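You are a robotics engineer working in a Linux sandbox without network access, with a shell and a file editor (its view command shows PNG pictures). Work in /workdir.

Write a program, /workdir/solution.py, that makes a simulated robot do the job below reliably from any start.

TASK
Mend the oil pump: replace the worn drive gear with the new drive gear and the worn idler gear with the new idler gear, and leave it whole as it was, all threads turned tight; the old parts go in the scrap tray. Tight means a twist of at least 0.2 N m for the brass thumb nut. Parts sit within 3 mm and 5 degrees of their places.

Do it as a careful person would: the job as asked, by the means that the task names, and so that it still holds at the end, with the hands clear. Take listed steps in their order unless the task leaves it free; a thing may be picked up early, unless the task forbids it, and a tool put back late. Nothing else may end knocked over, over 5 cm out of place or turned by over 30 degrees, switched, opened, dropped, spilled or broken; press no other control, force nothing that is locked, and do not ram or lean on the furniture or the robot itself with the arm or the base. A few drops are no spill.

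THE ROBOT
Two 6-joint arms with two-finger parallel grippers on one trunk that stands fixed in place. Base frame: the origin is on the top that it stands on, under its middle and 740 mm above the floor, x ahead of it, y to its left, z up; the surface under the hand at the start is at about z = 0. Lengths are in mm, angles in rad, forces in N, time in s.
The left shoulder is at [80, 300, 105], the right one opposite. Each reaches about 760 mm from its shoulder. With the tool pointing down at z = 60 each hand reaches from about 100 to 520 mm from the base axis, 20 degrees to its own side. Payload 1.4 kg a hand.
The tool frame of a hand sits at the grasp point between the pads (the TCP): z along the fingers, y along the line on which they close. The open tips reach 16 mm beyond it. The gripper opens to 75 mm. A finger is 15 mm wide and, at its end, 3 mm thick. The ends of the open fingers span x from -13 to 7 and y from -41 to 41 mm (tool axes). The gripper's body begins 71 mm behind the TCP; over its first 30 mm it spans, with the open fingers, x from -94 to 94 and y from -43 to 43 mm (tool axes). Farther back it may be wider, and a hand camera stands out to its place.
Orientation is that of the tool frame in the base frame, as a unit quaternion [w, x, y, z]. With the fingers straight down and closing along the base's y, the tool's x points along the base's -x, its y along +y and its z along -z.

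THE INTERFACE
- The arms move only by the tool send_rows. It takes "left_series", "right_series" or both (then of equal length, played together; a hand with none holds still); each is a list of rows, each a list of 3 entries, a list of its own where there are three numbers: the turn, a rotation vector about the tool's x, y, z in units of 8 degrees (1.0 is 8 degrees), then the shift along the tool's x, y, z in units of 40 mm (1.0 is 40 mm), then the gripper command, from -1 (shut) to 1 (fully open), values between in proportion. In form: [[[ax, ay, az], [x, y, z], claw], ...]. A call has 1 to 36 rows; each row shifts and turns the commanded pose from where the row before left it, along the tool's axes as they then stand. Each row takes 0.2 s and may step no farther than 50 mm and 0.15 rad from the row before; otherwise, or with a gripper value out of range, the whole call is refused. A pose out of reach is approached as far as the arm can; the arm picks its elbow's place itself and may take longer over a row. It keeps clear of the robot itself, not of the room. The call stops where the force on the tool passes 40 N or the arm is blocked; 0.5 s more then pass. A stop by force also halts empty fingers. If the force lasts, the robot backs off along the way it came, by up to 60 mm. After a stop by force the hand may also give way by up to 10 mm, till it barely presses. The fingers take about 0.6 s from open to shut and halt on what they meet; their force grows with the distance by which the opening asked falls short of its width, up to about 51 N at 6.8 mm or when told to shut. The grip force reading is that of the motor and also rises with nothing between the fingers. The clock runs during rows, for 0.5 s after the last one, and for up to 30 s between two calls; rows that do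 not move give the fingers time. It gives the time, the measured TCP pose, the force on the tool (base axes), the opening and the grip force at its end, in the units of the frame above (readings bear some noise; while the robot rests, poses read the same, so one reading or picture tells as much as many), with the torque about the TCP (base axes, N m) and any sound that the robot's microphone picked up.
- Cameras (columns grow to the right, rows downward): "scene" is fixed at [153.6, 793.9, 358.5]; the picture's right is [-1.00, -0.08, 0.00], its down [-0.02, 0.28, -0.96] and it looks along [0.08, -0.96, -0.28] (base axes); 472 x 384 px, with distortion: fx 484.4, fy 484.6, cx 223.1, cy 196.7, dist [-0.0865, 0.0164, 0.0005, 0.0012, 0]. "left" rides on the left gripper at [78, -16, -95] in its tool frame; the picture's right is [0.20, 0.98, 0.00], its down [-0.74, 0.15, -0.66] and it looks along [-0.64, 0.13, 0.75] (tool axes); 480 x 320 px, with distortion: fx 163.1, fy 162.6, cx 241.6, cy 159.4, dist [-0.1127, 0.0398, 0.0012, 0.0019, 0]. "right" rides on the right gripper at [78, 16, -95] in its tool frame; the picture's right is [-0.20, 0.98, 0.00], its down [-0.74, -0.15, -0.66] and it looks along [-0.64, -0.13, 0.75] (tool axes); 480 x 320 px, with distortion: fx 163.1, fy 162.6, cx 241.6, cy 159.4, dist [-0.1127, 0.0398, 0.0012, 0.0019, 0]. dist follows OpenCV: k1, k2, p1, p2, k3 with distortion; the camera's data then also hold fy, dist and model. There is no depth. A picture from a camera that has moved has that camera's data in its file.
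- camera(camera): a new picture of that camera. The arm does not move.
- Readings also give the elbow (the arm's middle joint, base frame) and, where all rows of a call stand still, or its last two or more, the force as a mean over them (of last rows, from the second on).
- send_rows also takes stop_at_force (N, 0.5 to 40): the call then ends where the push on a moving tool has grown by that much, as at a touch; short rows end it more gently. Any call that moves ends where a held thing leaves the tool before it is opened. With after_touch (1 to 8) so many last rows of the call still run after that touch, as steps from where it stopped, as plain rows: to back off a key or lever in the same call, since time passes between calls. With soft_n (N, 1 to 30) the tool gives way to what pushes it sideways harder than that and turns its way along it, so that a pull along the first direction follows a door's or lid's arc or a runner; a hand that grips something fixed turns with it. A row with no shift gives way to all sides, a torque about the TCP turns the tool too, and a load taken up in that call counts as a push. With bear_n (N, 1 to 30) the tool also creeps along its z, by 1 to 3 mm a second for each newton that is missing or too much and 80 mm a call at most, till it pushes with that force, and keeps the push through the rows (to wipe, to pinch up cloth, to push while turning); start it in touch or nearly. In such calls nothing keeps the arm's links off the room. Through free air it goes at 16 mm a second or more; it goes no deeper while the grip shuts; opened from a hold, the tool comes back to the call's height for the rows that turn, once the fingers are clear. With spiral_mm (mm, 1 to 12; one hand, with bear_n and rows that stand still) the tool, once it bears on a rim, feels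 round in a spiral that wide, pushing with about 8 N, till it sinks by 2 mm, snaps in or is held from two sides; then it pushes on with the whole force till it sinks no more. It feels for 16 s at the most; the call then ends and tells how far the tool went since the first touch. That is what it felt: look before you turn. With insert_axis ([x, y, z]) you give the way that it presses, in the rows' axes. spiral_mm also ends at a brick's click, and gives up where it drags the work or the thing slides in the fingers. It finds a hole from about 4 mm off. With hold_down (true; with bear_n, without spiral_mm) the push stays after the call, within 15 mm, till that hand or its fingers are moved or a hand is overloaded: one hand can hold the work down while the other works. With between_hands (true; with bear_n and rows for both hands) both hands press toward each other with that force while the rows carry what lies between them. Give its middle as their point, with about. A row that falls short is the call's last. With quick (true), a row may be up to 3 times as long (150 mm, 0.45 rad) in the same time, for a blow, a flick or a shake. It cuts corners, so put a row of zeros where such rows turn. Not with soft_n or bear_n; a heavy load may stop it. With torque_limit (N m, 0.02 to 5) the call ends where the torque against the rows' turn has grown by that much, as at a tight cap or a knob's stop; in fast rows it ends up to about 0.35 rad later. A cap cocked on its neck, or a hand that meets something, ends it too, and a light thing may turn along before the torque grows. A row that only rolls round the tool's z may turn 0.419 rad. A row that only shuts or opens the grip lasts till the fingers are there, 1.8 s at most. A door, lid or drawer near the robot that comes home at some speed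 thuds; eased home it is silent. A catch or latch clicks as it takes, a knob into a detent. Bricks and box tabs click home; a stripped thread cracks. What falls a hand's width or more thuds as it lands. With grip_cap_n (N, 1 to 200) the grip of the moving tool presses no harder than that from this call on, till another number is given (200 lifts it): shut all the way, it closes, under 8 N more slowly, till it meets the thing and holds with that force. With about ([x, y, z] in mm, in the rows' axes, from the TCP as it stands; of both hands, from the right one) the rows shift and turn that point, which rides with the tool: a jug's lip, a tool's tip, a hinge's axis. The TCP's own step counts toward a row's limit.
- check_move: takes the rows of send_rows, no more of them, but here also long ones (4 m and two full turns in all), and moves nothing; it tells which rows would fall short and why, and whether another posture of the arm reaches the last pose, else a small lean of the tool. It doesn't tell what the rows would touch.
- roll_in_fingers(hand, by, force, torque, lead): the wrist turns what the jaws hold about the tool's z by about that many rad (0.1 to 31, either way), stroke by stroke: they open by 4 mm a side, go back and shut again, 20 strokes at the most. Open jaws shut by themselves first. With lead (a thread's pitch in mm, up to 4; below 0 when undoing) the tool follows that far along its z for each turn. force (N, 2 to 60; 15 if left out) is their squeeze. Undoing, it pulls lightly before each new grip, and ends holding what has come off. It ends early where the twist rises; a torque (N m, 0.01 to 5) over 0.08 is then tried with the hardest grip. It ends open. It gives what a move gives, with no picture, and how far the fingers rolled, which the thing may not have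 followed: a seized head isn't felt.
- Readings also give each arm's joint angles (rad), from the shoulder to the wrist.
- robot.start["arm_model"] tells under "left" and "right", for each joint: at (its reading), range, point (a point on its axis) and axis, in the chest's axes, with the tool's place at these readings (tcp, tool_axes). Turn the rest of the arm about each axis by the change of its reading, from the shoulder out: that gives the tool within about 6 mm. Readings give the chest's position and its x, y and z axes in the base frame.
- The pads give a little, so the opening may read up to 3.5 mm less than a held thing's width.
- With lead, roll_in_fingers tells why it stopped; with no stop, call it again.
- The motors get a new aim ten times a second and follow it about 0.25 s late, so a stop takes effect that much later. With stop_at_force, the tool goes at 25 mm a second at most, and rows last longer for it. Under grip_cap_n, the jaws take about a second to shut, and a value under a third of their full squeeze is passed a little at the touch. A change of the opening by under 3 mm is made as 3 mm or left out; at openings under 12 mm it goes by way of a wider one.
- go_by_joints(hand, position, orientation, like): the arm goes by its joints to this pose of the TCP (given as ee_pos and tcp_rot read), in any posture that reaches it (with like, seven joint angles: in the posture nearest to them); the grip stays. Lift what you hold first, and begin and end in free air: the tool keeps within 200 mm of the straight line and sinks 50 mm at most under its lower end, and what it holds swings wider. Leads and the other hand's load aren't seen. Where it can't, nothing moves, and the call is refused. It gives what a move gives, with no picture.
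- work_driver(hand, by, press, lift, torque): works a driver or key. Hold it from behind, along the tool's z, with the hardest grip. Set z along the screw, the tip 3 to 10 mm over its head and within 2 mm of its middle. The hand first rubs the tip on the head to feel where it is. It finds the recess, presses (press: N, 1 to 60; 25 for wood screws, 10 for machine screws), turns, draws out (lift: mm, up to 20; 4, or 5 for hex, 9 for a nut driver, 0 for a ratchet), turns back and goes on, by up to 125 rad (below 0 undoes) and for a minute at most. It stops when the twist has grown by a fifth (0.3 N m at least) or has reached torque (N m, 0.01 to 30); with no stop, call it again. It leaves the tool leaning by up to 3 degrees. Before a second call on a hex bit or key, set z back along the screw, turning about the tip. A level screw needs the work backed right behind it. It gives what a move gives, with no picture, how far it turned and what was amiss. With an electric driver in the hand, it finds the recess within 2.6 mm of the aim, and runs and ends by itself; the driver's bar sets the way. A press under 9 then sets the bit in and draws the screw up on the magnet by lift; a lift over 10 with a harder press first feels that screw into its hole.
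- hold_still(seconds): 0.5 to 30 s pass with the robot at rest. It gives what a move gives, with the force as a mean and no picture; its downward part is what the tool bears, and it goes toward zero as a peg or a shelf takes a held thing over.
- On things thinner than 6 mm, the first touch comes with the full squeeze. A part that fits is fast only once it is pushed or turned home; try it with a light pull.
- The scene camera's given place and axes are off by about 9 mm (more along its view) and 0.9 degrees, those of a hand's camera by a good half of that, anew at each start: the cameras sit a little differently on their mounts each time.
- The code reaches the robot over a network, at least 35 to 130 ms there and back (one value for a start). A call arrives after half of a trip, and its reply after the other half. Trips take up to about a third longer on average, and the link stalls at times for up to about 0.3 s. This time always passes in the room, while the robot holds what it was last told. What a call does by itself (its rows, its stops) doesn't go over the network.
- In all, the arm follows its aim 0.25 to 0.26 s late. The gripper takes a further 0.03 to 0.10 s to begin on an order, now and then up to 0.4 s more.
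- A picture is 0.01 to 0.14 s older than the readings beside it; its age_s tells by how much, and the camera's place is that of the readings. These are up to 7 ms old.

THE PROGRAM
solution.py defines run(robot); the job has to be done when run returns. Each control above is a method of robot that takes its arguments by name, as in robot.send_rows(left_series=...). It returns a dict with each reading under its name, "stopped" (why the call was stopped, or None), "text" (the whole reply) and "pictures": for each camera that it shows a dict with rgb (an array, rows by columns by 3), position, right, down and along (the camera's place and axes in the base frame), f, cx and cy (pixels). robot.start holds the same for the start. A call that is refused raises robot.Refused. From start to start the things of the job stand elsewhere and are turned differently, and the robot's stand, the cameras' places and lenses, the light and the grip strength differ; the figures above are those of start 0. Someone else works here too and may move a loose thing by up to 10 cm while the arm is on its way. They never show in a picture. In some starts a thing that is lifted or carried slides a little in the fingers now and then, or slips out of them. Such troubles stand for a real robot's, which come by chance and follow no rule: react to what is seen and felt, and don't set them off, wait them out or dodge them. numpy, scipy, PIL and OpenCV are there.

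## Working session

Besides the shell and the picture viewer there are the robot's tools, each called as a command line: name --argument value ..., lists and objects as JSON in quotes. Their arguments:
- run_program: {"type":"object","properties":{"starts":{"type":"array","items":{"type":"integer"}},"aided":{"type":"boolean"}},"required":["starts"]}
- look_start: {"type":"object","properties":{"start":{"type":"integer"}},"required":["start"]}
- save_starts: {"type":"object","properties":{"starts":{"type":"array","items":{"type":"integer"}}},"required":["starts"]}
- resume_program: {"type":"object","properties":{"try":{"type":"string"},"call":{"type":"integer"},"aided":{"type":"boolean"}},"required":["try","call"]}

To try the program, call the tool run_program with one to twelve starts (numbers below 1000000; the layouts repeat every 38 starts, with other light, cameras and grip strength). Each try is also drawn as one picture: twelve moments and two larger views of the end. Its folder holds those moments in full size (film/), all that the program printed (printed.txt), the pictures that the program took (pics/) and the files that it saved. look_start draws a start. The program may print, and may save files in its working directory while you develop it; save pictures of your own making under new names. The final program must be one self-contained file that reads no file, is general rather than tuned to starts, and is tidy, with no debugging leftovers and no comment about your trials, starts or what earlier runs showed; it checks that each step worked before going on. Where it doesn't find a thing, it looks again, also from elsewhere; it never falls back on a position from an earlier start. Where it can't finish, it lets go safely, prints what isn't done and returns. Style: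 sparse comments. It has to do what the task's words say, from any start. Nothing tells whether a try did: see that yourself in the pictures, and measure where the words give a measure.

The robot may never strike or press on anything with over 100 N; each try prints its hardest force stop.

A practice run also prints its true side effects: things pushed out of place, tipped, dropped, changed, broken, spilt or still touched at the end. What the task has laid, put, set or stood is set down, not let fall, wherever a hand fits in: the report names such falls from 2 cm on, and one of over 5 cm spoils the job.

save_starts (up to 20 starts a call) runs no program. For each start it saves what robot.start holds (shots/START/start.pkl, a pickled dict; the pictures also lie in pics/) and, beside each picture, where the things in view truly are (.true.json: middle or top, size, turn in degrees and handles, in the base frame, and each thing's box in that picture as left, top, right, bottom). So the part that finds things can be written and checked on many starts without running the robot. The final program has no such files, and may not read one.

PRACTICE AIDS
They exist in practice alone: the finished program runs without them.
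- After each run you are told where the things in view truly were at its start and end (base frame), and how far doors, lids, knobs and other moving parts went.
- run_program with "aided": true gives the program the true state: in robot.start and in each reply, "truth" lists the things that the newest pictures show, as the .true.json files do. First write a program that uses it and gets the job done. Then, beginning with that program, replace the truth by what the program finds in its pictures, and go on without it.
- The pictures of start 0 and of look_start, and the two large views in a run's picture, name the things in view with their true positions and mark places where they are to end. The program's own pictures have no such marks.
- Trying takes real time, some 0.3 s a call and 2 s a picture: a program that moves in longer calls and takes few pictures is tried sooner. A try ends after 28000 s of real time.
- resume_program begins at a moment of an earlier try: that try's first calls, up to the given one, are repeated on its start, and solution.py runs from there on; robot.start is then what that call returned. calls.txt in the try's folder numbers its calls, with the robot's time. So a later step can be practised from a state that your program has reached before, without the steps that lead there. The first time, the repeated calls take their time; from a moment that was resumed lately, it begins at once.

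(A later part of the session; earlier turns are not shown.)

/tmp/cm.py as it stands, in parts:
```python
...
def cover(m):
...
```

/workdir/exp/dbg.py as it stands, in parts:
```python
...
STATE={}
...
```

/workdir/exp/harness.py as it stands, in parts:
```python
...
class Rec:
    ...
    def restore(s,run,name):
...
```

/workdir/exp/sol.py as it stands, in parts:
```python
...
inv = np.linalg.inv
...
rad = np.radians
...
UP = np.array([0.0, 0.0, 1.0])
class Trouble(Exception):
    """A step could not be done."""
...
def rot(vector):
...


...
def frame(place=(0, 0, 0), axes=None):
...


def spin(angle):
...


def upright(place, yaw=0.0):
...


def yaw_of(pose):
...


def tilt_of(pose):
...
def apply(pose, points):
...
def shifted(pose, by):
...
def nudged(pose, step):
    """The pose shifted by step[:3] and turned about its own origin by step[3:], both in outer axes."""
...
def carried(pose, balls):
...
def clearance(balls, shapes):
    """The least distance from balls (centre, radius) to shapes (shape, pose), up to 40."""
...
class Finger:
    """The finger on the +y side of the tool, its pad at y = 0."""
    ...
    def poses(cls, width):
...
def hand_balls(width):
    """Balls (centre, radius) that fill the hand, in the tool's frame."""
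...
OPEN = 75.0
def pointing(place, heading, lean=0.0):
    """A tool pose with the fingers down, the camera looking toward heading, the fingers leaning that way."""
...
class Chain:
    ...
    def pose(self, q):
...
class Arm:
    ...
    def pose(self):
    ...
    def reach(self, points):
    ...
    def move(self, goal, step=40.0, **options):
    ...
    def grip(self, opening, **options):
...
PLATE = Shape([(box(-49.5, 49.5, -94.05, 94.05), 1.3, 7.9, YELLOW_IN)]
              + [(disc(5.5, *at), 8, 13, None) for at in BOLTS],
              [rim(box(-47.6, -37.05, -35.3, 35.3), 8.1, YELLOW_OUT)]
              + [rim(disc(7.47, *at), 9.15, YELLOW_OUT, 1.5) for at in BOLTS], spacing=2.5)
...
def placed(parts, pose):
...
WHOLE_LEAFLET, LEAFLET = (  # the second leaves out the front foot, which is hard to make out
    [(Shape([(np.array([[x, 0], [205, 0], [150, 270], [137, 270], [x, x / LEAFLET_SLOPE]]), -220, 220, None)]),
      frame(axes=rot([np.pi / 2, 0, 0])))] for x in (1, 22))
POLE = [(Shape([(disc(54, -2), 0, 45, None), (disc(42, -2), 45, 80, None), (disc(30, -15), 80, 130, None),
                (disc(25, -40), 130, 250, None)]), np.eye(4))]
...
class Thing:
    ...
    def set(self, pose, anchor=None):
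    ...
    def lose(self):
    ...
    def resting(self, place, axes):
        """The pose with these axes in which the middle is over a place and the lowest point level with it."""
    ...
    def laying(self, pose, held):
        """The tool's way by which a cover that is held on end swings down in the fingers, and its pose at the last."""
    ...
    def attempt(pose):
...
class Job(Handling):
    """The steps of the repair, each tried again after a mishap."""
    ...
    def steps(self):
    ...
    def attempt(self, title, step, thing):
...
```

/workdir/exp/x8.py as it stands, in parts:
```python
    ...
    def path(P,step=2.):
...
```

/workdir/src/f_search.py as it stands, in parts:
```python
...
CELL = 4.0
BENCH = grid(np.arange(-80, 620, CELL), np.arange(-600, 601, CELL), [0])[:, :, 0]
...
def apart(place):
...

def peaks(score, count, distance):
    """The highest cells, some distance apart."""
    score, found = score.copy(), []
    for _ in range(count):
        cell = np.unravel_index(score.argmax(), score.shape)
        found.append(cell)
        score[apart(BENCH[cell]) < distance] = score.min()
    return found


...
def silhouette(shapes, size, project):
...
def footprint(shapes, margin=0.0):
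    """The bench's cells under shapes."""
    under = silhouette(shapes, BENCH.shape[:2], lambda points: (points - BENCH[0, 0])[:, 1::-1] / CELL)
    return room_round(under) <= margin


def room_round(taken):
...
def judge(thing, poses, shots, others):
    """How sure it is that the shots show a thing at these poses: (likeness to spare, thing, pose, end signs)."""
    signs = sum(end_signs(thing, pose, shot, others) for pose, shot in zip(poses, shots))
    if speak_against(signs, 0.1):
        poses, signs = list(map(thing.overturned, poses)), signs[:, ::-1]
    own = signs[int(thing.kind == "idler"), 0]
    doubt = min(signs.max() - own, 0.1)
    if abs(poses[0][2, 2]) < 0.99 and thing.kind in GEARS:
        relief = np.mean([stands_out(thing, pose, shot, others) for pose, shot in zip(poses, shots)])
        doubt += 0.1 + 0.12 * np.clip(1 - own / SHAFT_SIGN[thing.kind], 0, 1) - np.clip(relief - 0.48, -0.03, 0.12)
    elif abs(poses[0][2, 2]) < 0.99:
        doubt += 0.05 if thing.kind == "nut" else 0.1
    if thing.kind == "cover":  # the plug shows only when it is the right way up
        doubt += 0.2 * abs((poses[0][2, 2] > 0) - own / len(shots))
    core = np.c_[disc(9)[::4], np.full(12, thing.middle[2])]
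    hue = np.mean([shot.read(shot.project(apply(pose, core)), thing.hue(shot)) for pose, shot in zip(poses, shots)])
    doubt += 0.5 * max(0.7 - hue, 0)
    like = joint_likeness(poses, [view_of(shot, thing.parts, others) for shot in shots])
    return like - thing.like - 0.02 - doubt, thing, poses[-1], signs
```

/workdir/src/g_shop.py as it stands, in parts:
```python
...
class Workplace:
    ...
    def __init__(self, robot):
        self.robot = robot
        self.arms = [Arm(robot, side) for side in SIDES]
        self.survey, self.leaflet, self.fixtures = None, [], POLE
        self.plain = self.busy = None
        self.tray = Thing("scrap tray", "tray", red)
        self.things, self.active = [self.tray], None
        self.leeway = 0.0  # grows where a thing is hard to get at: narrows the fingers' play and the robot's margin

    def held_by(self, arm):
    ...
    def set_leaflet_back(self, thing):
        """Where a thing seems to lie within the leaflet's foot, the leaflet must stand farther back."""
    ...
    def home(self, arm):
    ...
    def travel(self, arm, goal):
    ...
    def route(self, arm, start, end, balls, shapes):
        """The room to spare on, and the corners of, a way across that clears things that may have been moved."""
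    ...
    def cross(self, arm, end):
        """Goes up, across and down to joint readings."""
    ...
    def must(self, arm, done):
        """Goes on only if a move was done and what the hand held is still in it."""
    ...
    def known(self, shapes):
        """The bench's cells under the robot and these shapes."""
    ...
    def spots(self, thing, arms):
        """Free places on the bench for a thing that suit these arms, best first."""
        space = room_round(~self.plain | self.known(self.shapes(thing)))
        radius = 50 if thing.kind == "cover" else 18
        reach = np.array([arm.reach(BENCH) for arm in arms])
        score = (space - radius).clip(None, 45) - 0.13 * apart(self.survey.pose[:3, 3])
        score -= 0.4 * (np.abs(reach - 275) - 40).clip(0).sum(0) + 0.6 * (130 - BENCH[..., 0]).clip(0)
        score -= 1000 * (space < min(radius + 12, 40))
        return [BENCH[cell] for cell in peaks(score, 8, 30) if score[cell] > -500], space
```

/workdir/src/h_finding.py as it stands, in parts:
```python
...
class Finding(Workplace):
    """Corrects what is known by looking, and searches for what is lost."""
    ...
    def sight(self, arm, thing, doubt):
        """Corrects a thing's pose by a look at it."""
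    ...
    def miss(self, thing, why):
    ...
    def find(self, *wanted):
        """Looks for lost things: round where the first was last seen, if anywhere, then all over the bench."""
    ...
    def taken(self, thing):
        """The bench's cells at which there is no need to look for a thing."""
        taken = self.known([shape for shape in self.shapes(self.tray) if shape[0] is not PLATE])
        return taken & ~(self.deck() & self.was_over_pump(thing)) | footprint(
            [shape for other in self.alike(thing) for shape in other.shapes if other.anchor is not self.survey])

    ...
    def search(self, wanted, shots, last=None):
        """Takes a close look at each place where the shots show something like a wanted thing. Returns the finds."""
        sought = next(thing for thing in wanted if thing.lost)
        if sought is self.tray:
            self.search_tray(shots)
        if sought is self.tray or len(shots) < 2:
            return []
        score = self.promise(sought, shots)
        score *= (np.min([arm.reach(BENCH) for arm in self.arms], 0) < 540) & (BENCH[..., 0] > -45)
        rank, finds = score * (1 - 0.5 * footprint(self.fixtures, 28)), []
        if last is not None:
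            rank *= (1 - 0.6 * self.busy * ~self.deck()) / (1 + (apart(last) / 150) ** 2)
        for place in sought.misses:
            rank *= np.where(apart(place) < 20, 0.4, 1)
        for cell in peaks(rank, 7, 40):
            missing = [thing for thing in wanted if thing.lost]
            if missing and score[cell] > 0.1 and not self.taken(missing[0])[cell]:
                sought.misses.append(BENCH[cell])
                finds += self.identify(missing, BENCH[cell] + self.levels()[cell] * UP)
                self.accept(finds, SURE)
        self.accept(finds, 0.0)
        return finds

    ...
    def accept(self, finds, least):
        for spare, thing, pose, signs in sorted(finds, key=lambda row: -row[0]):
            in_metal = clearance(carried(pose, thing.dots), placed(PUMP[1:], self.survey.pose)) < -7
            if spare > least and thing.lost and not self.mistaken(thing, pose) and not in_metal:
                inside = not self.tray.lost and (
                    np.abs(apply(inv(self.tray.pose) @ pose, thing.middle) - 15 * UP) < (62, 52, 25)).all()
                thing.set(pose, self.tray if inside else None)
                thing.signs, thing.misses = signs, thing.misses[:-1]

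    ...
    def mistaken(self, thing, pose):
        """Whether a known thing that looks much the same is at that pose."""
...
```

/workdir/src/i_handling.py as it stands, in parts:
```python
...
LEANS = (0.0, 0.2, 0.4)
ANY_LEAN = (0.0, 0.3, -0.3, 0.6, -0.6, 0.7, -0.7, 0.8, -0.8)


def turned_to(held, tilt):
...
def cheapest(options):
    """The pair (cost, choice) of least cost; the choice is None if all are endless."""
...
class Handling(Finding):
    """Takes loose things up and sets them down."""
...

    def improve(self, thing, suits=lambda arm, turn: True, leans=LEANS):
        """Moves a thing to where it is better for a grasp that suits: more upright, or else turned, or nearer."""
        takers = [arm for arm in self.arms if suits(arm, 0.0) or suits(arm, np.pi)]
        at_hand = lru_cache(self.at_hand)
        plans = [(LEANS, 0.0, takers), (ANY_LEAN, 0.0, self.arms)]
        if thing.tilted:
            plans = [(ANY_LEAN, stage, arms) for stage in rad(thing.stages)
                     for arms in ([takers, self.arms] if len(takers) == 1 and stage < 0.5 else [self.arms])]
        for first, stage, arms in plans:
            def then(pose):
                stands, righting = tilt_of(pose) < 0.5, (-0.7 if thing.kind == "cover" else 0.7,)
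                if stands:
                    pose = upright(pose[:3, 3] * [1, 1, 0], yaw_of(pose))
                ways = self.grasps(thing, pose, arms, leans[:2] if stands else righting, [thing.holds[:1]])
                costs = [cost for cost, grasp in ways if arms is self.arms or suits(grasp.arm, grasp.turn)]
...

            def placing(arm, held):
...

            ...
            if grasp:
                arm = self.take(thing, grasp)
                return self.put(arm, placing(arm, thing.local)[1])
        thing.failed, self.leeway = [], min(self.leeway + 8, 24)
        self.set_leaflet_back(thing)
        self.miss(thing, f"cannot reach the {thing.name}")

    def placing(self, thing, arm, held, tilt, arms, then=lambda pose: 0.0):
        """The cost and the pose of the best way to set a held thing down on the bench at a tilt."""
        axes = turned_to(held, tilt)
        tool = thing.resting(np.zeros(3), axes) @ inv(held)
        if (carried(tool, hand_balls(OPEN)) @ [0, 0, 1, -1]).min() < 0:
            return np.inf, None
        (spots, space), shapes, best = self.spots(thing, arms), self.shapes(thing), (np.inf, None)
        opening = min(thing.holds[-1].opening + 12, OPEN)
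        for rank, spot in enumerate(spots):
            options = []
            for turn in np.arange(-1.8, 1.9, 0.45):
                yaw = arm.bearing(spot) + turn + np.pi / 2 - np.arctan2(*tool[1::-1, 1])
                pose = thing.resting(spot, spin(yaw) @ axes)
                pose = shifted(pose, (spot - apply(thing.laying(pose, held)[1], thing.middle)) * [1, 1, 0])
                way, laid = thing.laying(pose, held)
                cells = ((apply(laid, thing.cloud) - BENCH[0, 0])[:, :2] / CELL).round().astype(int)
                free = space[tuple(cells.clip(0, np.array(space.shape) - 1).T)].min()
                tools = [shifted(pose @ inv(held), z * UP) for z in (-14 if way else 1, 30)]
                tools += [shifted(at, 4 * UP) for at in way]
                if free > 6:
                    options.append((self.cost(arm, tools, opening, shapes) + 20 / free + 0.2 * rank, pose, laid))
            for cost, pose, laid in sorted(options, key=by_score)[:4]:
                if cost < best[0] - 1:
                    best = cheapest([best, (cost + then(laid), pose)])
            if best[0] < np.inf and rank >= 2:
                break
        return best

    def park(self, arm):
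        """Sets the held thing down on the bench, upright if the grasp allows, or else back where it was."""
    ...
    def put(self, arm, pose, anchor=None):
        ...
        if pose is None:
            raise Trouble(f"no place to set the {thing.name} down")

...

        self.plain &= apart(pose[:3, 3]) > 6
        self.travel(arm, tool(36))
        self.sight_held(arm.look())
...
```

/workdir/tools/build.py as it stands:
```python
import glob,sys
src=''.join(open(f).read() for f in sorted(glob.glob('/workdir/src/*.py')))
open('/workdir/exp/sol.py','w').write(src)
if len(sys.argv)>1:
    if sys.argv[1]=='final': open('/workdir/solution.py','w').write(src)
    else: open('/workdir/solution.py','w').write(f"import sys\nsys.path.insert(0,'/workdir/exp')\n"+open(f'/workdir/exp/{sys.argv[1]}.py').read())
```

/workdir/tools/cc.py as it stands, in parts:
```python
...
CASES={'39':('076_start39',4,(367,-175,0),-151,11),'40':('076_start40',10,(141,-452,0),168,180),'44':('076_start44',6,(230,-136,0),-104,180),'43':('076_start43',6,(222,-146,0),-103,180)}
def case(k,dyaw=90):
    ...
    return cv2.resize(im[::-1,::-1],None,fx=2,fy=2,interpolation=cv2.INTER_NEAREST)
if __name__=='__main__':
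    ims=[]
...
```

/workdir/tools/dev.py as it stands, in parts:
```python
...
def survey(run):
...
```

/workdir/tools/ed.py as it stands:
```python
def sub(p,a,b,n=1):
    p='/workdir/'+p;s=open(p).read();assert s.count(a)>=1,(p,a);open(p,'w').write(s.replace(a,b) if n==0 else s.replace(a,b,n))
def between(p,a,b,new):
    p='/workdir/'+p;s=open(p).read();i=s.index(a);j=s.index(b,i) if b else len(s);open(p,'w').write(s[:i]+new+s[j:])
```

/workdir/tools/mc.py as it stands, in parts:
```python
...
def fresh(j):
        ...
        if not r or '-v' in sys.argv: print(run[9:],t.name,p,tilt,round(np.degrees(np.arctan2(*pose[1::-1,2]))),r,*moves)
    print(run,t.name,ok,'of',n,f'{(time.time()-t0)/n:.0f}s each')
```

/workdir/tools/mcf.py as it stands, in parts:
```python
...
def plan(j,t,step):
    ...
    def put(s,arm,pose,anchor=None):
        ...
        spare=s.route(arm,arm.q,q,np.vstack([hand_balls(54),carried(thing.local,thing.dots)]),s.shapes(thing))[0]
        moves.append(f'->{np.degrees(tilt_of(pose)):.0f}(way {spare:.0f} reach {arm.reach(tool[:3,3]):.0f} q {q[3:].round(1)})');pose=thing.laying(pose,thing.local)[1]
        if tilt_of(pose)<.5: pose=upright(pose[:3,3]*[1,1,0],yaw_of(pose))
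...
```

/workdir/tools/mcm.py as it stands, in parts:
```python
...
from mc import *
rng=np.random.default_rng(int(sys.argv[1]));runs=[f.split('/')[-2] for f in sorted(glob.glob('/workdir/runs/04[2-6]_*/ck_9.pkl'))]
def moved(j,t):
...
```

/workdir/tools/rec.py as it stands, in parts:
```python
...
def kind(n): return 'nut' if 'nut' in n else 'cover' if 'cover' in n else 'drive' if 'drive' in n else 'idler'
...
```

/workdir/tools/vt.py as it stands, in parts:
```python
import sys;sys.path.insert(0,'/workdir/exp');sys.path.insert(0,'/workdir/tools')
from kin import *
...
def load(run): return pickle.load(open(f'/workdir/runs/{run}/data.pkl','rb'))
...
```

```bash
cd /workdir && cp -r src src_077 && cat > /tmp/e1.py <<'EOF'
import sys;sys.path.insert(0,'/workdir/tools')
from ed import *
sub('src/g_shop.py','''        self.plain = self.busy = None
''','''        self.plain = self.busy = None
        self.used = np.zeros(BENCH.shape[:2], bool)
''')
sub('src/g_shop.py','''        score -= 1000 * (space < min(radius + 12, 40))
''','''        score -= 1000 * (self.used | (space < min(radius + 12, 40)))
''')
sub('src/i_handling.py','''        self.plain &= apart(pose[:3, 3]) > 6
''','''        self.used |= apart(pose[:3, 3]) < 25
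''')
sub('src/f_search.py','''def peaks(score''','''def under(cells, points):
    """The values of a map of the bench under points."""
    index = ((points - BENCH[0, 0])[:, :2] / CELL).round().astype(int)
    return cells[tuple(index.clip(0, np.array(cells.shape) - 1).T)]


def peaks(score''')
sub('src/f_search.py','''    under = silhouette(shapes, BENCH.shape[:2], lambda points: (points - BENCH[0, 0])[:, 1::-1] / CELL)
    return room_round(under) <= margin''','''    covered = silhouette(shapes, BENCH.shape[:2], lambda points: (points - BENCH[0, 0])[:, 1::-1] / CELL)
    return room_round(covered) <= margin''')
sub('src/i_handling.py','''                cells = ((apply(laid, thing.cloud) - BENCH[0, 0])[:, :2] / CELL).round().astype(int)
                free = space[tuple(cells.clip(0, np.array(space.shape) - 1).T)].min()
''','''                free = under(space, apply(laid, thing.cloud)).min()
''')
sub('src/f_search.py','''    if thing.kind == "cover":  # the plug shows only when it is the right way up
        doubt += 0.2 * abs((poses[0][2, 2] > 0) - own / len(shots))
''','''    if thing.kind == "cover":  # upside down it shows no plug, and its plain face is easily mistaken
        doubt += 0.2 - 0.2 * np.sign(poses[0][2, 2]) * own / len(shots)
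''')
sub('src/h_finding.py','''        taken = self.known([shape for shape in self.shapes(self.tray) if shape[0] is not PLATE])
''','''        knocked = [other for other in self.things if other.anchor is None and thing.kind == "cover"]
        taken = self.known([shape for shape in self.shapes(self.tray, *knocked) if shape[0] is not PLATE])
''')
sub('src/h_finding.py','''        for place in sought.misses:
            rank *= np.where(apart(place) < 20, 0.4, 1)
        for cell in peaks(rank, 7, 40):
''','''        size = 70 if sought.kind == "cover" else 40
        for place in sought.misses:
            rank *= np.where(apart(place) < size / 2, 0.4, 1)
        for cell in peaks(rank, 7, size):
''')
sub('src/h_finding.py','''            if spare > least and thing.lost and not self.mistaken(thing, pose) and not in_metal:
''','''            printed = clearance(carried(pose, np.array([[*thing.middle, 0]])), self.fixtures) < 0
            if spare > least and thing.lost and not (self.mistaken(thing, pose) or in_metal or printed):
''')
sub('src/i_handling.py','''    def improve(self, thing, suits=lambda arm, turn: True, leans=LEANS):
        """Moves a thing to where it is better for a grasp that suits: more upright, or else turned, or nearer."""
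''','''    def improve(self, thing, *wishes):
        """Shifts a thing. If no grasp reaches it, clears its neighbours away, or allows less play, or pushes it out."""
        def crowds(other):
            loose = other.anchor is None and not other.lost and other not in (thing, self.tray)
            return loose and clearance(carried(other.pose, other.dots), thing.shapes) < 25

        if self.shift(thing, *wishes):
            return
        for other in filter(crowds, self.things):
            other.lose()  # it may have been knocked aside
            with suppress(Missing):
                self.find(other)
            if not crowds(other) or self.shift(other):
                return
        if self.leeway == MOST_LEEWAY:
            self.push_out(thing)
        thing.failed, self.leeway = [], min(self.leeway + 8, MOST_LEEWAY)
        self.set_leaflet_back(thing)
        self.miss(thing, f"cannot reach the {thing.name}")

    def shift(self, thing, suits=lambda arm, turn: True, leans=LEANS):
        """Moves a thing to where it is better for a grasp that suits: more upright, or else turned, or nearer."""
''')
between('src/i_handling.py','''                return self.put(arm, placing(arm, thing.local)[1])
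        thing.failed, self.leeway''','''    def placing(self, thing, arm''','''                self.put(arm, placing(arm, thing.local)[1])
                return True
        return False

    def pushes(self, thing):
        """The ways (cost, (arm, tool, step)) to push a thing toward free bench with the shut fingers."""
        shapes, space = self.shapes(thing), self.spots(thing, self.arms)[1].clip(None, 40)
        for heading in np.arange(16) * np.pi / 8:
            way = spin(heading)[:, 0]
            rooms = [clearance(carried(shifted(thing.pose, far * way), thing.dots), shapes) for far in (0, 10, 25, 40)]
            if min(rooms) < min(rooms[0], 4) - 1.5:
                continue
            gain = rooms[-1] + under(space, apply(thing.pose, thing.cloud) + 40 * way).mean()
            for turn, tip, z in itertools.product(rad([90, 180, 270]), (0.0, 0.3, 0.6), (4, 11)):
                tool = pointing([*thing.place[:2], z], heading + turn)
                tool = nudged(tool, np.r_[0, 0, 0, tip * np.cross(UP, way)]) @ frame(-Finger.Z[0] * UP)
                while clearance(carried(tool, hand_balls(0)), thing.shapes) < 4:
                    tool = shifted(tool, -2 * way)
                for arm in self.arms:
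                    cost = self.cost(arm, [shifted(tool, by) for by in (0 * way, 22 * way, 45 * way, 45 * UP)], 0, shapes)
                    yield cost + tip + z / 20 - gain / 10, (arm, tool, 45 * way)

    def push_out(self, thing):
        for arm, tool, step in filter(None, cheapest(self.pushes(thing))[1:]):
            self.travel(arm, shifted(tool, 70 * UP))
            place = thing.place
            self.sight(arm, thing, 8)
            tool = shifted(tool, (thing.place - place) * [1, 1, 0])
            arm.grip(0.0)
            for by in (25 * UP, 0 * UP, step, 0.85 * step + 45 * UP):
                self.must(arm, arm.move(shifted(tool, by), 5))
            thing.set(shifted(thing.pose, step))

''')
EOF
python3 /tmp/e1.py && python3 tools/build.py && cat > tools/mcp.py <<'EOF'
"""mcp.py seed n kind: how often the planner copes with a thing that lies hard by something."""
from cc import *
def plan(j,t,step):
    moves=[]
    def take(s,thing,g):
        moves.append(f'{thing.kind[0].upper()}{g.arm.side[0]}{g.hold.width:.0f}/{g.lean}/{g.rise}');thing.hold=g.hold
        thing.anchor,thing.local=g.arm,inv(thing.tool(g))@thing.pose
        if sys._getframe(1).f_code.co_name=='fetch': raise Stop
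        return g.arm
    def put(s,arm,pose,anchor=None):
        thing=s.held_by(arm)
        if pose is None: raise Trouble('no place')
        moves.append(f'->{np.degrees(tilt_of(pose)):.0f}');s.used|=apart(pose[:3,3])<25;pose=thing.laying(pose,thing.local)[1]
        if tilt_of(pose)<.5: pose=upright(pose[:3,3]*[1,1,0],yaw_of(pose))
        thing.set(pose)
    def push(s,thing):
        t0=time.time();c,p=cheapest(s.pushes(thing));moves.append(f'push({c:.1f},{time.time()-t0:.0f}s)')
        if p:
            arm,tool,by=p;q=arm.solve(shifted(tool,70*UP))
            moves.append(f'{by[:2]} way {s.route(arm,q,s.home(arm),hand_balls(OPEN),s.shapes())[0]:.0f}');thing.set(shifted(thing.pose,.85*by))
    Handling.take,Handling.put,Handling.push_out=take,put,push;Finding.find=lambda s,x:x.set(x.pose)
    try: step(t)
    except Stop: return True,moves
    except Trouble as e: return False,moves+['x' if 'cannot reach' in str(e) else str(e)]
def solve(j,t,step):
    log=[]
    for again in range(7):
        r,moves=plan(j,t,step);log+=moves
        if r: break
    return r,log
def prep(j):
    j.used=np.zeros(BENCH.shape[:2],bool);j.leeway=0
    if not hasattr(j,'leaflet'): j.leaflet=[p@inv(LEAFLET[0][1]) for s,p in j.fixtures[1:]]
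    return j
if __name__=='__main__':
    if sys.argv[1]=='cases':
        for k in CASES:
            j,t=case(k);print(k,*solve(prep(j),t,j.fit_cover))
        sys.exit()
    rng=np.random.default_rng(int(sys.argv[1]));runs=[f.split('/')[-2] for f in sorted(glob.glob('/workdir/runs/04[2-6]_*/ck_9.pkl'))]
    ok=0;t0=time.time();n=int(sys.argv[2]);ks=list(map(int,sys.argv[3:]))
    for i in range(n):
        run=rng.choice(runs);k=ks[i%len(ks)];j=prep(fresh(load(run,k)));_,step,t=j.steps()[k];shapes=j.shapes(t)[len(j.fixtures):]+POLE+placed(WHOLE_LEAFLET,j.leaflet[0])
        while True:
            tilt=rng.choice({'nut':[0,90,180],'drive':[90],'idler':[90],'cover':[0,180]}[t.kind])
            p=j.survey.pose[:3,3]+np.r_[rng.normal(0,110,2),0];pose=t.resting(p,spin(rng.uniform(0,6.28))@rot([0,rad(tilt),0]))
            if p[0]>70 and 0<clearance(carried(pose,t.dots),shapes)<5 and not (footprint(placed(t.parts,pose))&j.known([])).any() and min(a.reach(p) for a in j.arms)<450: break
        t.set(pose);r,log=solve(j,t,step);ok+=r
        if 'x' in log or not r or any(m[0] in 'NDIC' and m[0]!=t.kind[0].upper() for m in log): print(run[9:],t.kind,tilt,p[:2],r,*log[:14],flush=True)
    print(ok,'of',n,f'{(time.time()-t0)/n:.0f}s each')
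EOF
cd tools && python3 mcp.py cases && (timeout 500 python3 mcp.py 1 40 8 > /tmp/m1.txt & timeout 500 python3 mcp.py 2 24 6 7 9 > /tmp/m2.txt; wait; cat /tmp/m1.txt /tmp/m2.txt | cut -c1-220)
```

```text
39 True ['Ir11/0.0/0', '->0', 'Cr54/0.2/0']Traceback (most recent call last):
  File "/workdir/tools/mcp.py", line 38, in <module>
    j,t=case(k);print(k,*solve(prep(j),t,j.fit_cover))
                         ~~~~~^^^^^^^^^^^^^^^^^^^^^^^
  File "/workdir/tools/mcp.py", line 28, in solve
    r,moves=plan(j,t,step);log+=moves
            ~~~~^^^^^^^^^^
  File "/workdir/tools/mcp.py", line 22, in plan
    try: step(t)
         ~~~~^^^
  File "/workdir/exp/sol.py", line 2450, in fit_cover
    arm = self.fetch(cover, after)
  File "/workdir/exp/sol.py", line 1929, in fetch
    self.improve(thing, lambda arm, turn: suits(arm, turn * (thing.kind == "cover")), leans)
    ~~~~~~~~~~~~^^^^^^^^^^^^^^^^^^^^^^^^^^^^^^^^^^^^^^^^^^^^^^^^^^^^^^^^^^^^^^^^^^^^^^^^^^^^
  File "/workdir/exp/sol.py", line 1946, in improve
    if self.leeway == MOST_LEEWAY:
                      ^^^^^^^^^^^
NameError: name 'MOST_LEEWAY' is not defined
```

```bash
cd /workdir && python3 - <<'EOF'
import sys;sys.path.insert(0,'/workdir/tools')
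from ed import *
sub('src/i_handling.py','''0.8, -0.8)
''','''0.8, -0.8)
MOST_LEEWAY = 24.0
''')
EOF
python3 tools/build.py; cd tools && python3 mcp.py cases && (timeout 500 python3 mcp.py 1 40 8 > /tmp/m1.txt & timeout 500 python3 mcp.py 2 24 6 7 9 > /tmp/m2.txt; wait; cat /tmp/m1.txt /tmp/m2.txt | cut -c1-220)
```

```text
39 True ['Ir11/0.0/0', '->0', 'Cr54/0.2/0']
40 False ['Cr54/0.0/0', '->180', 'x', 'x', 'x', 'push(-5.5,7s)', '[-41.6 -17.2] way 39', 'x', 'push(-5.2,11s)', '[ 41.6 -17.2] way 39', 'x', 'push(-5.5,10s)', '[-31.8  31.8] way 39', 'x', 'push(-5.1,10s)', '[-41.6 -17.2] way 39', 'x']
44 True ['Nr27/0.0/0', '->0', 'x', 'x', 'x', 'push(-4.1,3s)', '[-41.6 -17.2] way 42', 'x', 'Cr54/0.8/0', '->74', 'Cr54/0.0/0']
43 True ['Cr54/0.7/0', '->74', 'Cr54/0.0/0']
67 cover 180 [252.5 -49.7] True Nr27/0.0/0 ->0 x Cl54/-0.6/4 ->180 Cl54/-0.7/0 ->74 Cl54/0.0/0
92 cover 180 [ 194.5 -266. ] True x x Cr54/-0.3/0 ->180 Cr54/-0.7/0 ->74 Cr54/0.0/0
88 cover 0 [250.2   4. ] True x Cr25/0.0/0
87 cover 0 [ 249.1 -134.2] True Nr27/0.0/0 ->0 Nr27/0.0/0 ->0 x Cr25/0.0/0
84 cover 0 [214.4 -57.6] False Nr27/0.0/0 ->0 x x x push(inf,0s) x push(inf,0s) x push(inf,0s) x push(inf,0s) x
74 cover 0 [165.3 -97.2] True x Cr25/-0.6/0 ->0 Cr54/0.0/0
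86 cover 0 [156.2   9. ] True x x x push(-0.9,2s) [-31.8 -31.8] way 44 x Cr25/0.0/0
85 cover 0 [ 229.7 -107.7] True Nr27/0.0/0 ->0 x Cl25/0.0/0 ->0 Cr54/0.0/0
80 cover 0 [ 256.4 -158.8] True Nr27/0.0/0 ->0 x x x push(0.9,3s) [ -0. -45.] way 40 x Cr25/-0.3/0 ->0 Cr54/0.0/0
83 cover 180 [ 145.6 -263.2] True x x x Cr54/-0.3/0 ->180 Cl54/0.7/0 ->74 Cl54/0.2/0
88 cover 0 [217.5   7. ] True x Cr25/0.0/0
39 of 40 8s each
24 of 24 12s each
```

```bash
cd /workdir && python3 - <<'EOF'
import sys;sys.path.insert(0,'/workdir/tools')
from ed import *
sub('src/i_handling.py','''        thing.failed, self.leeway = [], min(self.leeway + 8, MOST_LEEWAY)
''','''        thing.failed, self.used[:], self.leeway = [], False, min(self.leeway + 8, MOST_LEEWAY)
''')
EOF
cat > exp/y_case.py <<'EOF'
from dbg import *
Job.TRIES=9
@guarded
def run(rec):
    t=rec.start['time_s'];run,k=min([(440,('076_start39',4)),(2071,('076_start44',6)),(1814,('076_start43',6))],key=lambda p:abs(p[0]-t))[1]
    j=rec.restore(run,k);STATE['job']=j;rec.last=rec.start;j.used=np.zeros(BENCH.shape[:2],bool)
    j.plain=pickle.load(open(f'/workdir/runs/{run}/ck_1.pkl','rb'))[1].plain
    if '43' in run: j.cover.set(frame([290,-88,146]));j.cover.lose();j.cover.misses=[]
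    print(j.attempt(*j.steps()[8]));j.attempt('clear',j.withdraw,None)
EOF
python3 tools/build.py y_case
```

```text
(no output)
```

resume_program --try "076_start39" --call 217 --aided true

```text
start 39: the program ran to its end; ended at 754 s after 125 calls; force stops 0; side effects: none; picture: runs/078_start39/film.png
truly, at the start (base frame, mm): new drive gear middle [348.0, 29.0, 34.0], turned -93.0 degrees; new idler gear middle [347.0, -171.0, 25.0], turned -96.0 degrees; pump cover middle [270.0, -100.0, 79.0], turned -90.0 degrees; brass thumb nut middle [270.0, -38.0, 95.0], turned -90.0 degrees; brass thumb nut middle [270.0, -162.0, 95.0], turned -90.0 degrees; worn drive gear middle [270.0, -84.0, 69.0], turned -90.0 degrees; scrap tray top [233.0, -331.0, 4.0], turned -60.0 degrees; scrap tray middle [233.0, -331.0, 15.0], turned -60.0 degrees; leaflet middle [545.0, 32.0, 133.0], turned -109.0 degrees
truly, at the end (base frame, mm): new drive gear middle [348.0, 29.0, 34.0], turned -93.0 degrees; new idler gear middle [374.0, -281.0, 18.0], turned -9.0 degrees; pump cover middle [271.0, -100.0, 79.0], turned -90.0 degrees; brass thumb nut middle [155.0, -75.0, 8.0], turned -113.0 degrees; brass thumb nut middle [135.0, 0.0, 8.0], turned -3.0 degrees; worn drive gear middle [270.0, -84.0, 69.0], turned -90.0 degrees; worn idler gear middle [270.0, -116.0, 60.0], turned -72.0 degrees; scrap tray top [233.0, -331.0, 4.0], turned -60.0 degrees; scrap tray middle [233.0, -331.0, 15.0], turned -60.0 degrees; exhaust valve box middle [10.0, -500.0, 14.0], turned -96.0 degrees
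True
```

resume_program --try "076_start44" --call 853 --aided true

```text
start 44: the program ran to its end; ended at 2831 s after 317 calls; force stops 1, the hardest at 40 N; side effects: none; picture: runs/079_start44/film.png
truly, at the start (base frame, mm): new drive gear middle [214.0, 126.0, 34.0], turned -66.0 degrees; new idler gear middle [303.0, 17.0, 25.0], turned 162.0 degrees; pump cover middle [320.0, -150.0, 79.0], turned -90.0 degrees; brass thumb nut middle [320.0, -88.0, 95.0], turned -90.0 degrees; brass thumb nut middle [320.0, -212.0, 95.0], turned -90.0 degrees; worn drive gear middle [320.0, -134.0, 69.0], turned -90.0 degrees; scrap tray top [286.0, -469.0, 4.0], turned -113.0 degrees; leaflet middle [587.0, -204.0, 133.0], turned -111.0 degrees; scrap tray middle [286.0, -469.0, 15.0], turned -113.0 degrees; exhaust valve box middle [60.0, -550.0, 14.0], turned -96.0 degrees
truly, at the end (base frame, mm): new drive gear middle [259.0, 67.0, 19.0], turned 101.0 degrees; new idler gear middle [303.0, 17.0, 25.0], turned 162.0 degrees; pump cover middle [321.0, -150.0, 79.0], turned -90.0 degrees; brass thumb nut middle [176.0, -47.0, 8.0], turned 9.0 degrees; brass thumb nut middle [306.0, -309.0, 8.0], turned -109.0 degrees; scrap tray top [286.0, -469.0, 4.0], turned -113.0 degrees; scrap tray middle [286.0, -469.0, 15.0], turned -113.0 degrees; exhaust valve box middle [60.0, -550.0, 14.0], turned -96.0 degrees
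Trying to put the cover on: cannot reach the cover
Trying to put the cover on: cannot reach the cover
Trying to put the cover on: cannot reach the cover
Trying to put the cover on: cannot reach the cover
Trying to put the cover on: the cover is the other way round
Trying to put the cover on: the cover slipped out
True
```

resume_program --try "076_start43" --call 630 --aided true

```text
start 43: the program ran to its end; ended at 2195 s after 148 calls; force stops 0; side effects: none; picture: runs/080_start43/film.png
truly, at the start (base frame, mm): new drive gear middle [436.0, 199.0, 34.0], turned -85.0 degrees; new idler gear middle [208.0, -112.0, 25.0], turned 48.0 degrees; pump cover middle [320.0, -150.0, 79.0], turned -90.0 degrees; brass thumb nut middle [320.0, -88.0, 95.0], turned -90.0 degrees; brass thumb nut middle [320.0, -212.0, 95.0], turned -90.0 degrees; worn drive gear middle [320.0, -134.0, 69.0], turned -90.0 degrees; scrap tray top [252.0, -371.0, 4.0], turned -120.0 degrees; scrap tray middle [252.0, -371.0, 15.0], turned -120.0 degrees; leaflet middle [572.0, -133.0, 133.0], turned -70.0 degrees; exhaust valve box middle [60.0, -550.0, 14.0], turned -96.0 degrees
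truly, at the end (base frame, mm): new drive gear middle [436.0, 199.0, 34.0], turned -85.0 degrees; new idler gear middle [109.0, -103.0, 19.0], turned -75.0 degrees; pump cover middle [321.0, -150.0, 79.0], turned -90.0 degrees; brass thumb nut middle [210.0, -28.0, 8.0], turned -61.0 degrees; brass thumb nut middle [135.0, -70.0, 8.0], turned -32.0 degrees; worn drive gear middle [320.0, -134.0, 69.0], turned -90.0 degrees; scrap tray top [252.0, -371.0, 4.0], turned -120.0 degrees; scrap tray middle [252.0, -371.0, 15.0], turned -120.0 degrees; exhaust valve box middle [52.0, -548.0, 14.0], turned -94.0 degrees
True
```

```bash
cd /workdir && grep -v "judge\|  pump\|choose cover None" runs/079_start44/log.txt | cut -c1-210 | head -90; echo; grep -n "STOP" runs/076_start44/log.txt | cut -c1-300
```

```text
[853 2071] STEP put the cover on
[874 2117]  FOUND [('thumb nut', array([ 192., -104.,    9.]), 4, 'NoneType', 'T[199.0, -103.0] z0.0 y-81.0 t0')]
[874 2117]  choose thumb nut ('right', np.float64(5.89), 0.0, 27, 0, 0, 0) 25.6s
[877 2147]   sight #7 thumb nut 0.95 0.95 0.61 [ 192.1 -104.2    0.1   -2.5    2.7    0.1] d [-0.5  0.4  0.7] T[199.0, -103.0] z0.0 y-81.0 t0
[880 2150]   sight #8 thumb nut 0.95 0.95 0.54 [ 192.1 -104.7   -0.6   -2.5    2.7    0.4] d [-0.1 -0.5 -0.7] T[199.0, -103.0] z0.0 y-81.0 t0
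[886 2157]   sight #9 thumb nut 0.93 0.93 0.54 [ 190.9 -103.6   -0.4   -2.5    2.7    0.4] d [-1.1  1.1  0.2] T[199.0, -103.0] z0.0 y-81.0 t0
[887 2159]  closed thumb nut 26.1 [1.9 0.8 0.8]
[889 2161]   held #10 0.68 0.72 0.74 0.52 [ 0.  -0.3 20.3] d [-0.2 -0.   0.  -0.   0.2 -0. ] at [ 191.3 -104.1   34.4   -2.5    2.4    0.4] w 26.1 T[199.0, -103.0] z35.0 y-81.0 t0
[889 2161]  put right (array([168. , -48. ,   0. ,  -0. ,   0. ,  89.9]), 0)
[891 2172]   held #11 0.67 0.74 0.69 0.48 [-0.1 -0.2 20.6] d [-0.1  0.1  0.3  0.   0.2  0. ] at [168.9 -49.3  35.8   0.2   0.5  90. ] w 26.1 T[176.0, -48.0] z34.0 y9.0 t4
[893 2176]  let go [167.4 -46.    0.4  -0.2  -0.5  90. ] [ 1.6  1.1 11.3]
[897 2181]   sight #12 thumb nut 0.92 0.92 0.63 [169.4 -47.3  -1.   -0.1  -0.4  89.6] d [ 1.1 -0.4 -2.3] T[176.0, -47.0] z0.0 y9.0 t0
[897 2181] PRINT Trying to put the cover on: cannot reach the cover
[920 2230]  FOUND [('cover', array([ 231., -137.,    7.]), 179, 'NoneType', 'T[237.0, -135.0] z0.0 y-104.0 t180')]
[920 2230] PRINT Trying to put the cover on: cannot reach the cover
[944 2296]  FOUND [('cover', array([ 230., -136.,    8.]), 179, 'NoneType', 'T[237.0, -135.0] z0.0 y-104.0 t180')]
[944 2296] PRINT Trying to put the cover on: cannot reach the cover
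[968 2367]  FOUND [('cover', array([ 230., -136.,    8.]), 179, 'NoneType', 'T[237.0, -135.0] z0.0 y-104.0 t180')]
[970 2387]   sight #34 cover 0.85 [ 230.4 -135.1   18.4    0.6   -0.3  139.3] d [0.4 0.7 0.5] T[237.0, -135.0] z0.0 y-104.0 t180
[975 2400] PRINT Trying to put the cover on: cannot reach the cover
[1002 2469]  FOUND [('cover', array([ 204., -148.,    7.]), 180, 'NoneType', 'T[211.0, -148.0] z0.0 y-93.0 t180')]
[1008 2469]  choose cover ('right', 0.0, -0.7, 54, 0, 0, 0) 2.8s
[1012 2501]   sight #42 cover 0.88 [ 202.8 -148.3   17.1    0.4   -0.3  -71.8] d [-1.4 -0.2 -0.2] T[211.0, -148.0] z0.0 y-93.0 t180
[1012 2501] PRINT Trying to put the cover on: the cover is the other way round
[1022 2505]  choose cover ('right', 0.0, 0.8, 54, 0, 0, 0) 1.8s
[1026 2522]   sight #43 cover 0.66 [ 204.3 -146.7   17.7    0.3   -0.2  -61.1] d [1.6 1.6 0.6] T[211.0, -148.0] z0.0 y-93.0 t180
[1029 2525]   sight #44 cover 0.60 [ 203.7 -146.    18.1    0.3   -0.1  -21.2] d [-0.7  0.7  0.4] T[211.0, -148.0] z0.0 y-93.0 t180
[1033 2530]   sight #45 cover 0.52 [ 203.4 -146.2   18.7    0.4    0.2   50.8] d [-0.3 -0.2  0.7] T[211.0, -148.0] z0.0 y-93.0 t180
[1034 2532]  closed cover 53.4 [-0.6  0.8  9. ]
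[1036 2535]   held #46 0.56 0.56 0.16 0.24 [-9.6 -0.3  7.7] d [ 0.2 -0.2 -0.3  0.1 -0.1 -0.1] at [ 202.8 -146.6   59.9    0.5    0.1   24.5] w 53.4 T[210.0, -148.0] z41.0 y-92.0 t180
[1036 2535]  put right (array([ 152.7, -136. ,   71.1,  -29. ,   46.8,   31.6]), 74)
[1039 2546]   held #47 0.62 [-9.3 -0.4  7.5] d [ 0.3 -0.2 -0.1 -0.1  0.1  0.5] at [ 154.4 -137.2  103.2  -29.3   47.1   30.9] w 53.4 T[161.0, -130.0] z32.0 y-64.0 t76
[1045 2557]  let go [ 187.7 -189.2    9.7  -27.    45.1   29.7] [ 2.1 -0.4  0.3]
[1075 2642]  FOUND [('cover', array([ 185., -182.,    9.]), 1, 'NoneType', 'T[192.0, -180.0] z0.0 y-57.0 t0')]
[1085 2651]  choose cover ('right', 0.0, 0.0, 54, 0, 0, 0) 0.0s
[1088 2661]   sight #55 cover 0.63 [ 185.  -179.8   -0.4   -0.3   -0.5   31.5] d [0.3 1.7 0.8] T[192.0, -180.0] z0.0 y-57.0 t0
[1091 2664]   sight #56 cover 0.62 [ 184.5 -179.4   -0.3   -0.3   -0.6   31.8] d [-0.5  0.4  0.1] T[192.0, -180.0] z0.0 y-57.0 t0
[1095 2669]   sight #57 cover 0.63 [ 184.1 -179.9   -0.1   -0.2   -0.8   31.6] d [-0.5 -0.4  0.2] T[192.0, -180.0] z0.0 y-57.0 t0
[1096 2671]  closed cover 53.4 [-0.4  0.3 -1.4]
[1098 2673]   held #58 0.62 [-1.2 -0.1 17. ] d [ 0.3 -0.1 -0.   0.  -0.2  0. ] at [ 185.5 -179.3   34.9   -0.3   -1.    31.6] w 53.4 T[192.0, -179.0] z35.0 y-57.0 t0
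[1100 2676]    STOP right [ 212.2 -168.   100.8    0.8    0.8  -20.2] [-3.1 -1.1 -0.1] [0.02, 0.04, 0.07] right joints allow a turn about the tool's z of: [3.491, -0.873] | stops so far: 1, the hardest at 40 N 
[1101 2677] PRINT Trying to put the cover on: the cover slipped out
[1109 2693]  search_pump #60 cover lost 0.13 T[205.0, -170.0] z0.0 y-60.0 t0
[1135 2770]  FOUND [('cover', array([ 196., -172.,    7.]), 0, 'NoneType', 'T[205.0, -170.0] z0.0 y-60.0 t0')]
[1137 2776]  choose cover ('right', 0.0, 0.0, 54, 0, 0, 0) 0.1s
[1142 2789]   sight #68 cover 0.62 [ 196.9 -171.2   -1.6   -0.2   -0.3   28.7] d [0.8 0.9 1.2] T[205.0, -170.0] z0.0 y-60.0 t0
[1145 2792]   sight #69 cover 0.63 [ 196.4 -170.9   -1.6   -0.1   -0.4   28.9] d [-0.5  0.3 -0. ] T[205.0, -170.0] z0.0 y-60.0 t0
[1147 2794]   sight #70 cover 0.64 [ 196.1 -171.4   -1.6    0.1   -0.5   28.8] d [-0.3 -0.5  0. ] T[205.0, -170.0] z0.0 y-60.0 t0
[1148 2796]  closed cover 53.4 [-1.   0.4  0.3]
[1150 2798]   held #71 0.64 [-2.1 -0.1 18.4] d [-0.  -0.1 -0.4 -0.  -0.2  0. ] at [ 197.6 -171.    33.5    0.1   -0.6   28.8] w 53.4 T[206.0, -169.0] z35.0 y-60.0 t0
[1152 2802]   held #72 0.65 [-2.  -0.1 18.3] d [ 0.1  0.1 -0.1 -0.   0.2 -0. ] at [ 319.4 -151.2  124.1   -1.    -0.8   -0.8] w 53.4 T[326.0, -149.0] z124.0 y-90.0 t1
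[1155 2804]   held #73 0.68 [-2.  -0.  18.3] d [-0.   0.   0.  -0.  -0.1 -0. ] at [ 313.2 -152.1  112.     0.1   -0.1   -0.6] w 53.4 T[321.0, -149.0] z113.0 y-90.0 t0
[1161 2814]    press [-0.2  1.3 20.9 -0.1 -0.2  0.4] [ 1.5  0.3 -0.7]
[1162 2816]    press [ 0.5 -1.1 -1.5  0.  -0.1 -0.1] [-1.2  2.6  7.6]
[1163 2817]  let go [ 312.8 -153.7   68.4    0.1   -0.3   -1. ] [-0.9 -0.4 -0.9]
[1167 2821]   inspect 0.78 477 [ 0.5 -0.2 -0.3  0.2 -0.3 -0. ]
[1167 2821] STEP clear

144:[438 1186]    STOP right [178.6 -54.6  26.5  31.1  22.6  15.1] [ 1.7  2.2 -0.2] [0.05, 0.07, 0.02]  tool's z of: [1.92, -2.443] | stops so far: 1, the hardest at 40 N | stopped in row 1 (right hand): the force on the tool passed its limit at 40 N (the readings are from after the stop); the comma
153:[464 1227]    STOP right [175.4 -54.2  53.8  31.   23.4  19.9] [ 0.8  1.3 -2.8] [0.11, -0.03, 0.03] right joints allow a turn about the tool's z of: [1.92, -2.443] | stops so far: 1, the hardest at 40 N | stopped in row 6 (right hand): the held thing left the tool; the commanded pose is now the 
187:[554 1427]    STOP left [ 230.4 -106.7   56.4   15.9    6.7 -163.4] [-0.4  0.3 -1.8] [-0.05, 0.02, 0.05] left joints allow a turn about the tool's z of: [0.698, -1.047] | stops so far: 1, the hardest at 40 N | stopped in row 6 (left hand): the held thing left the tool; the commanded pose is now 
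```

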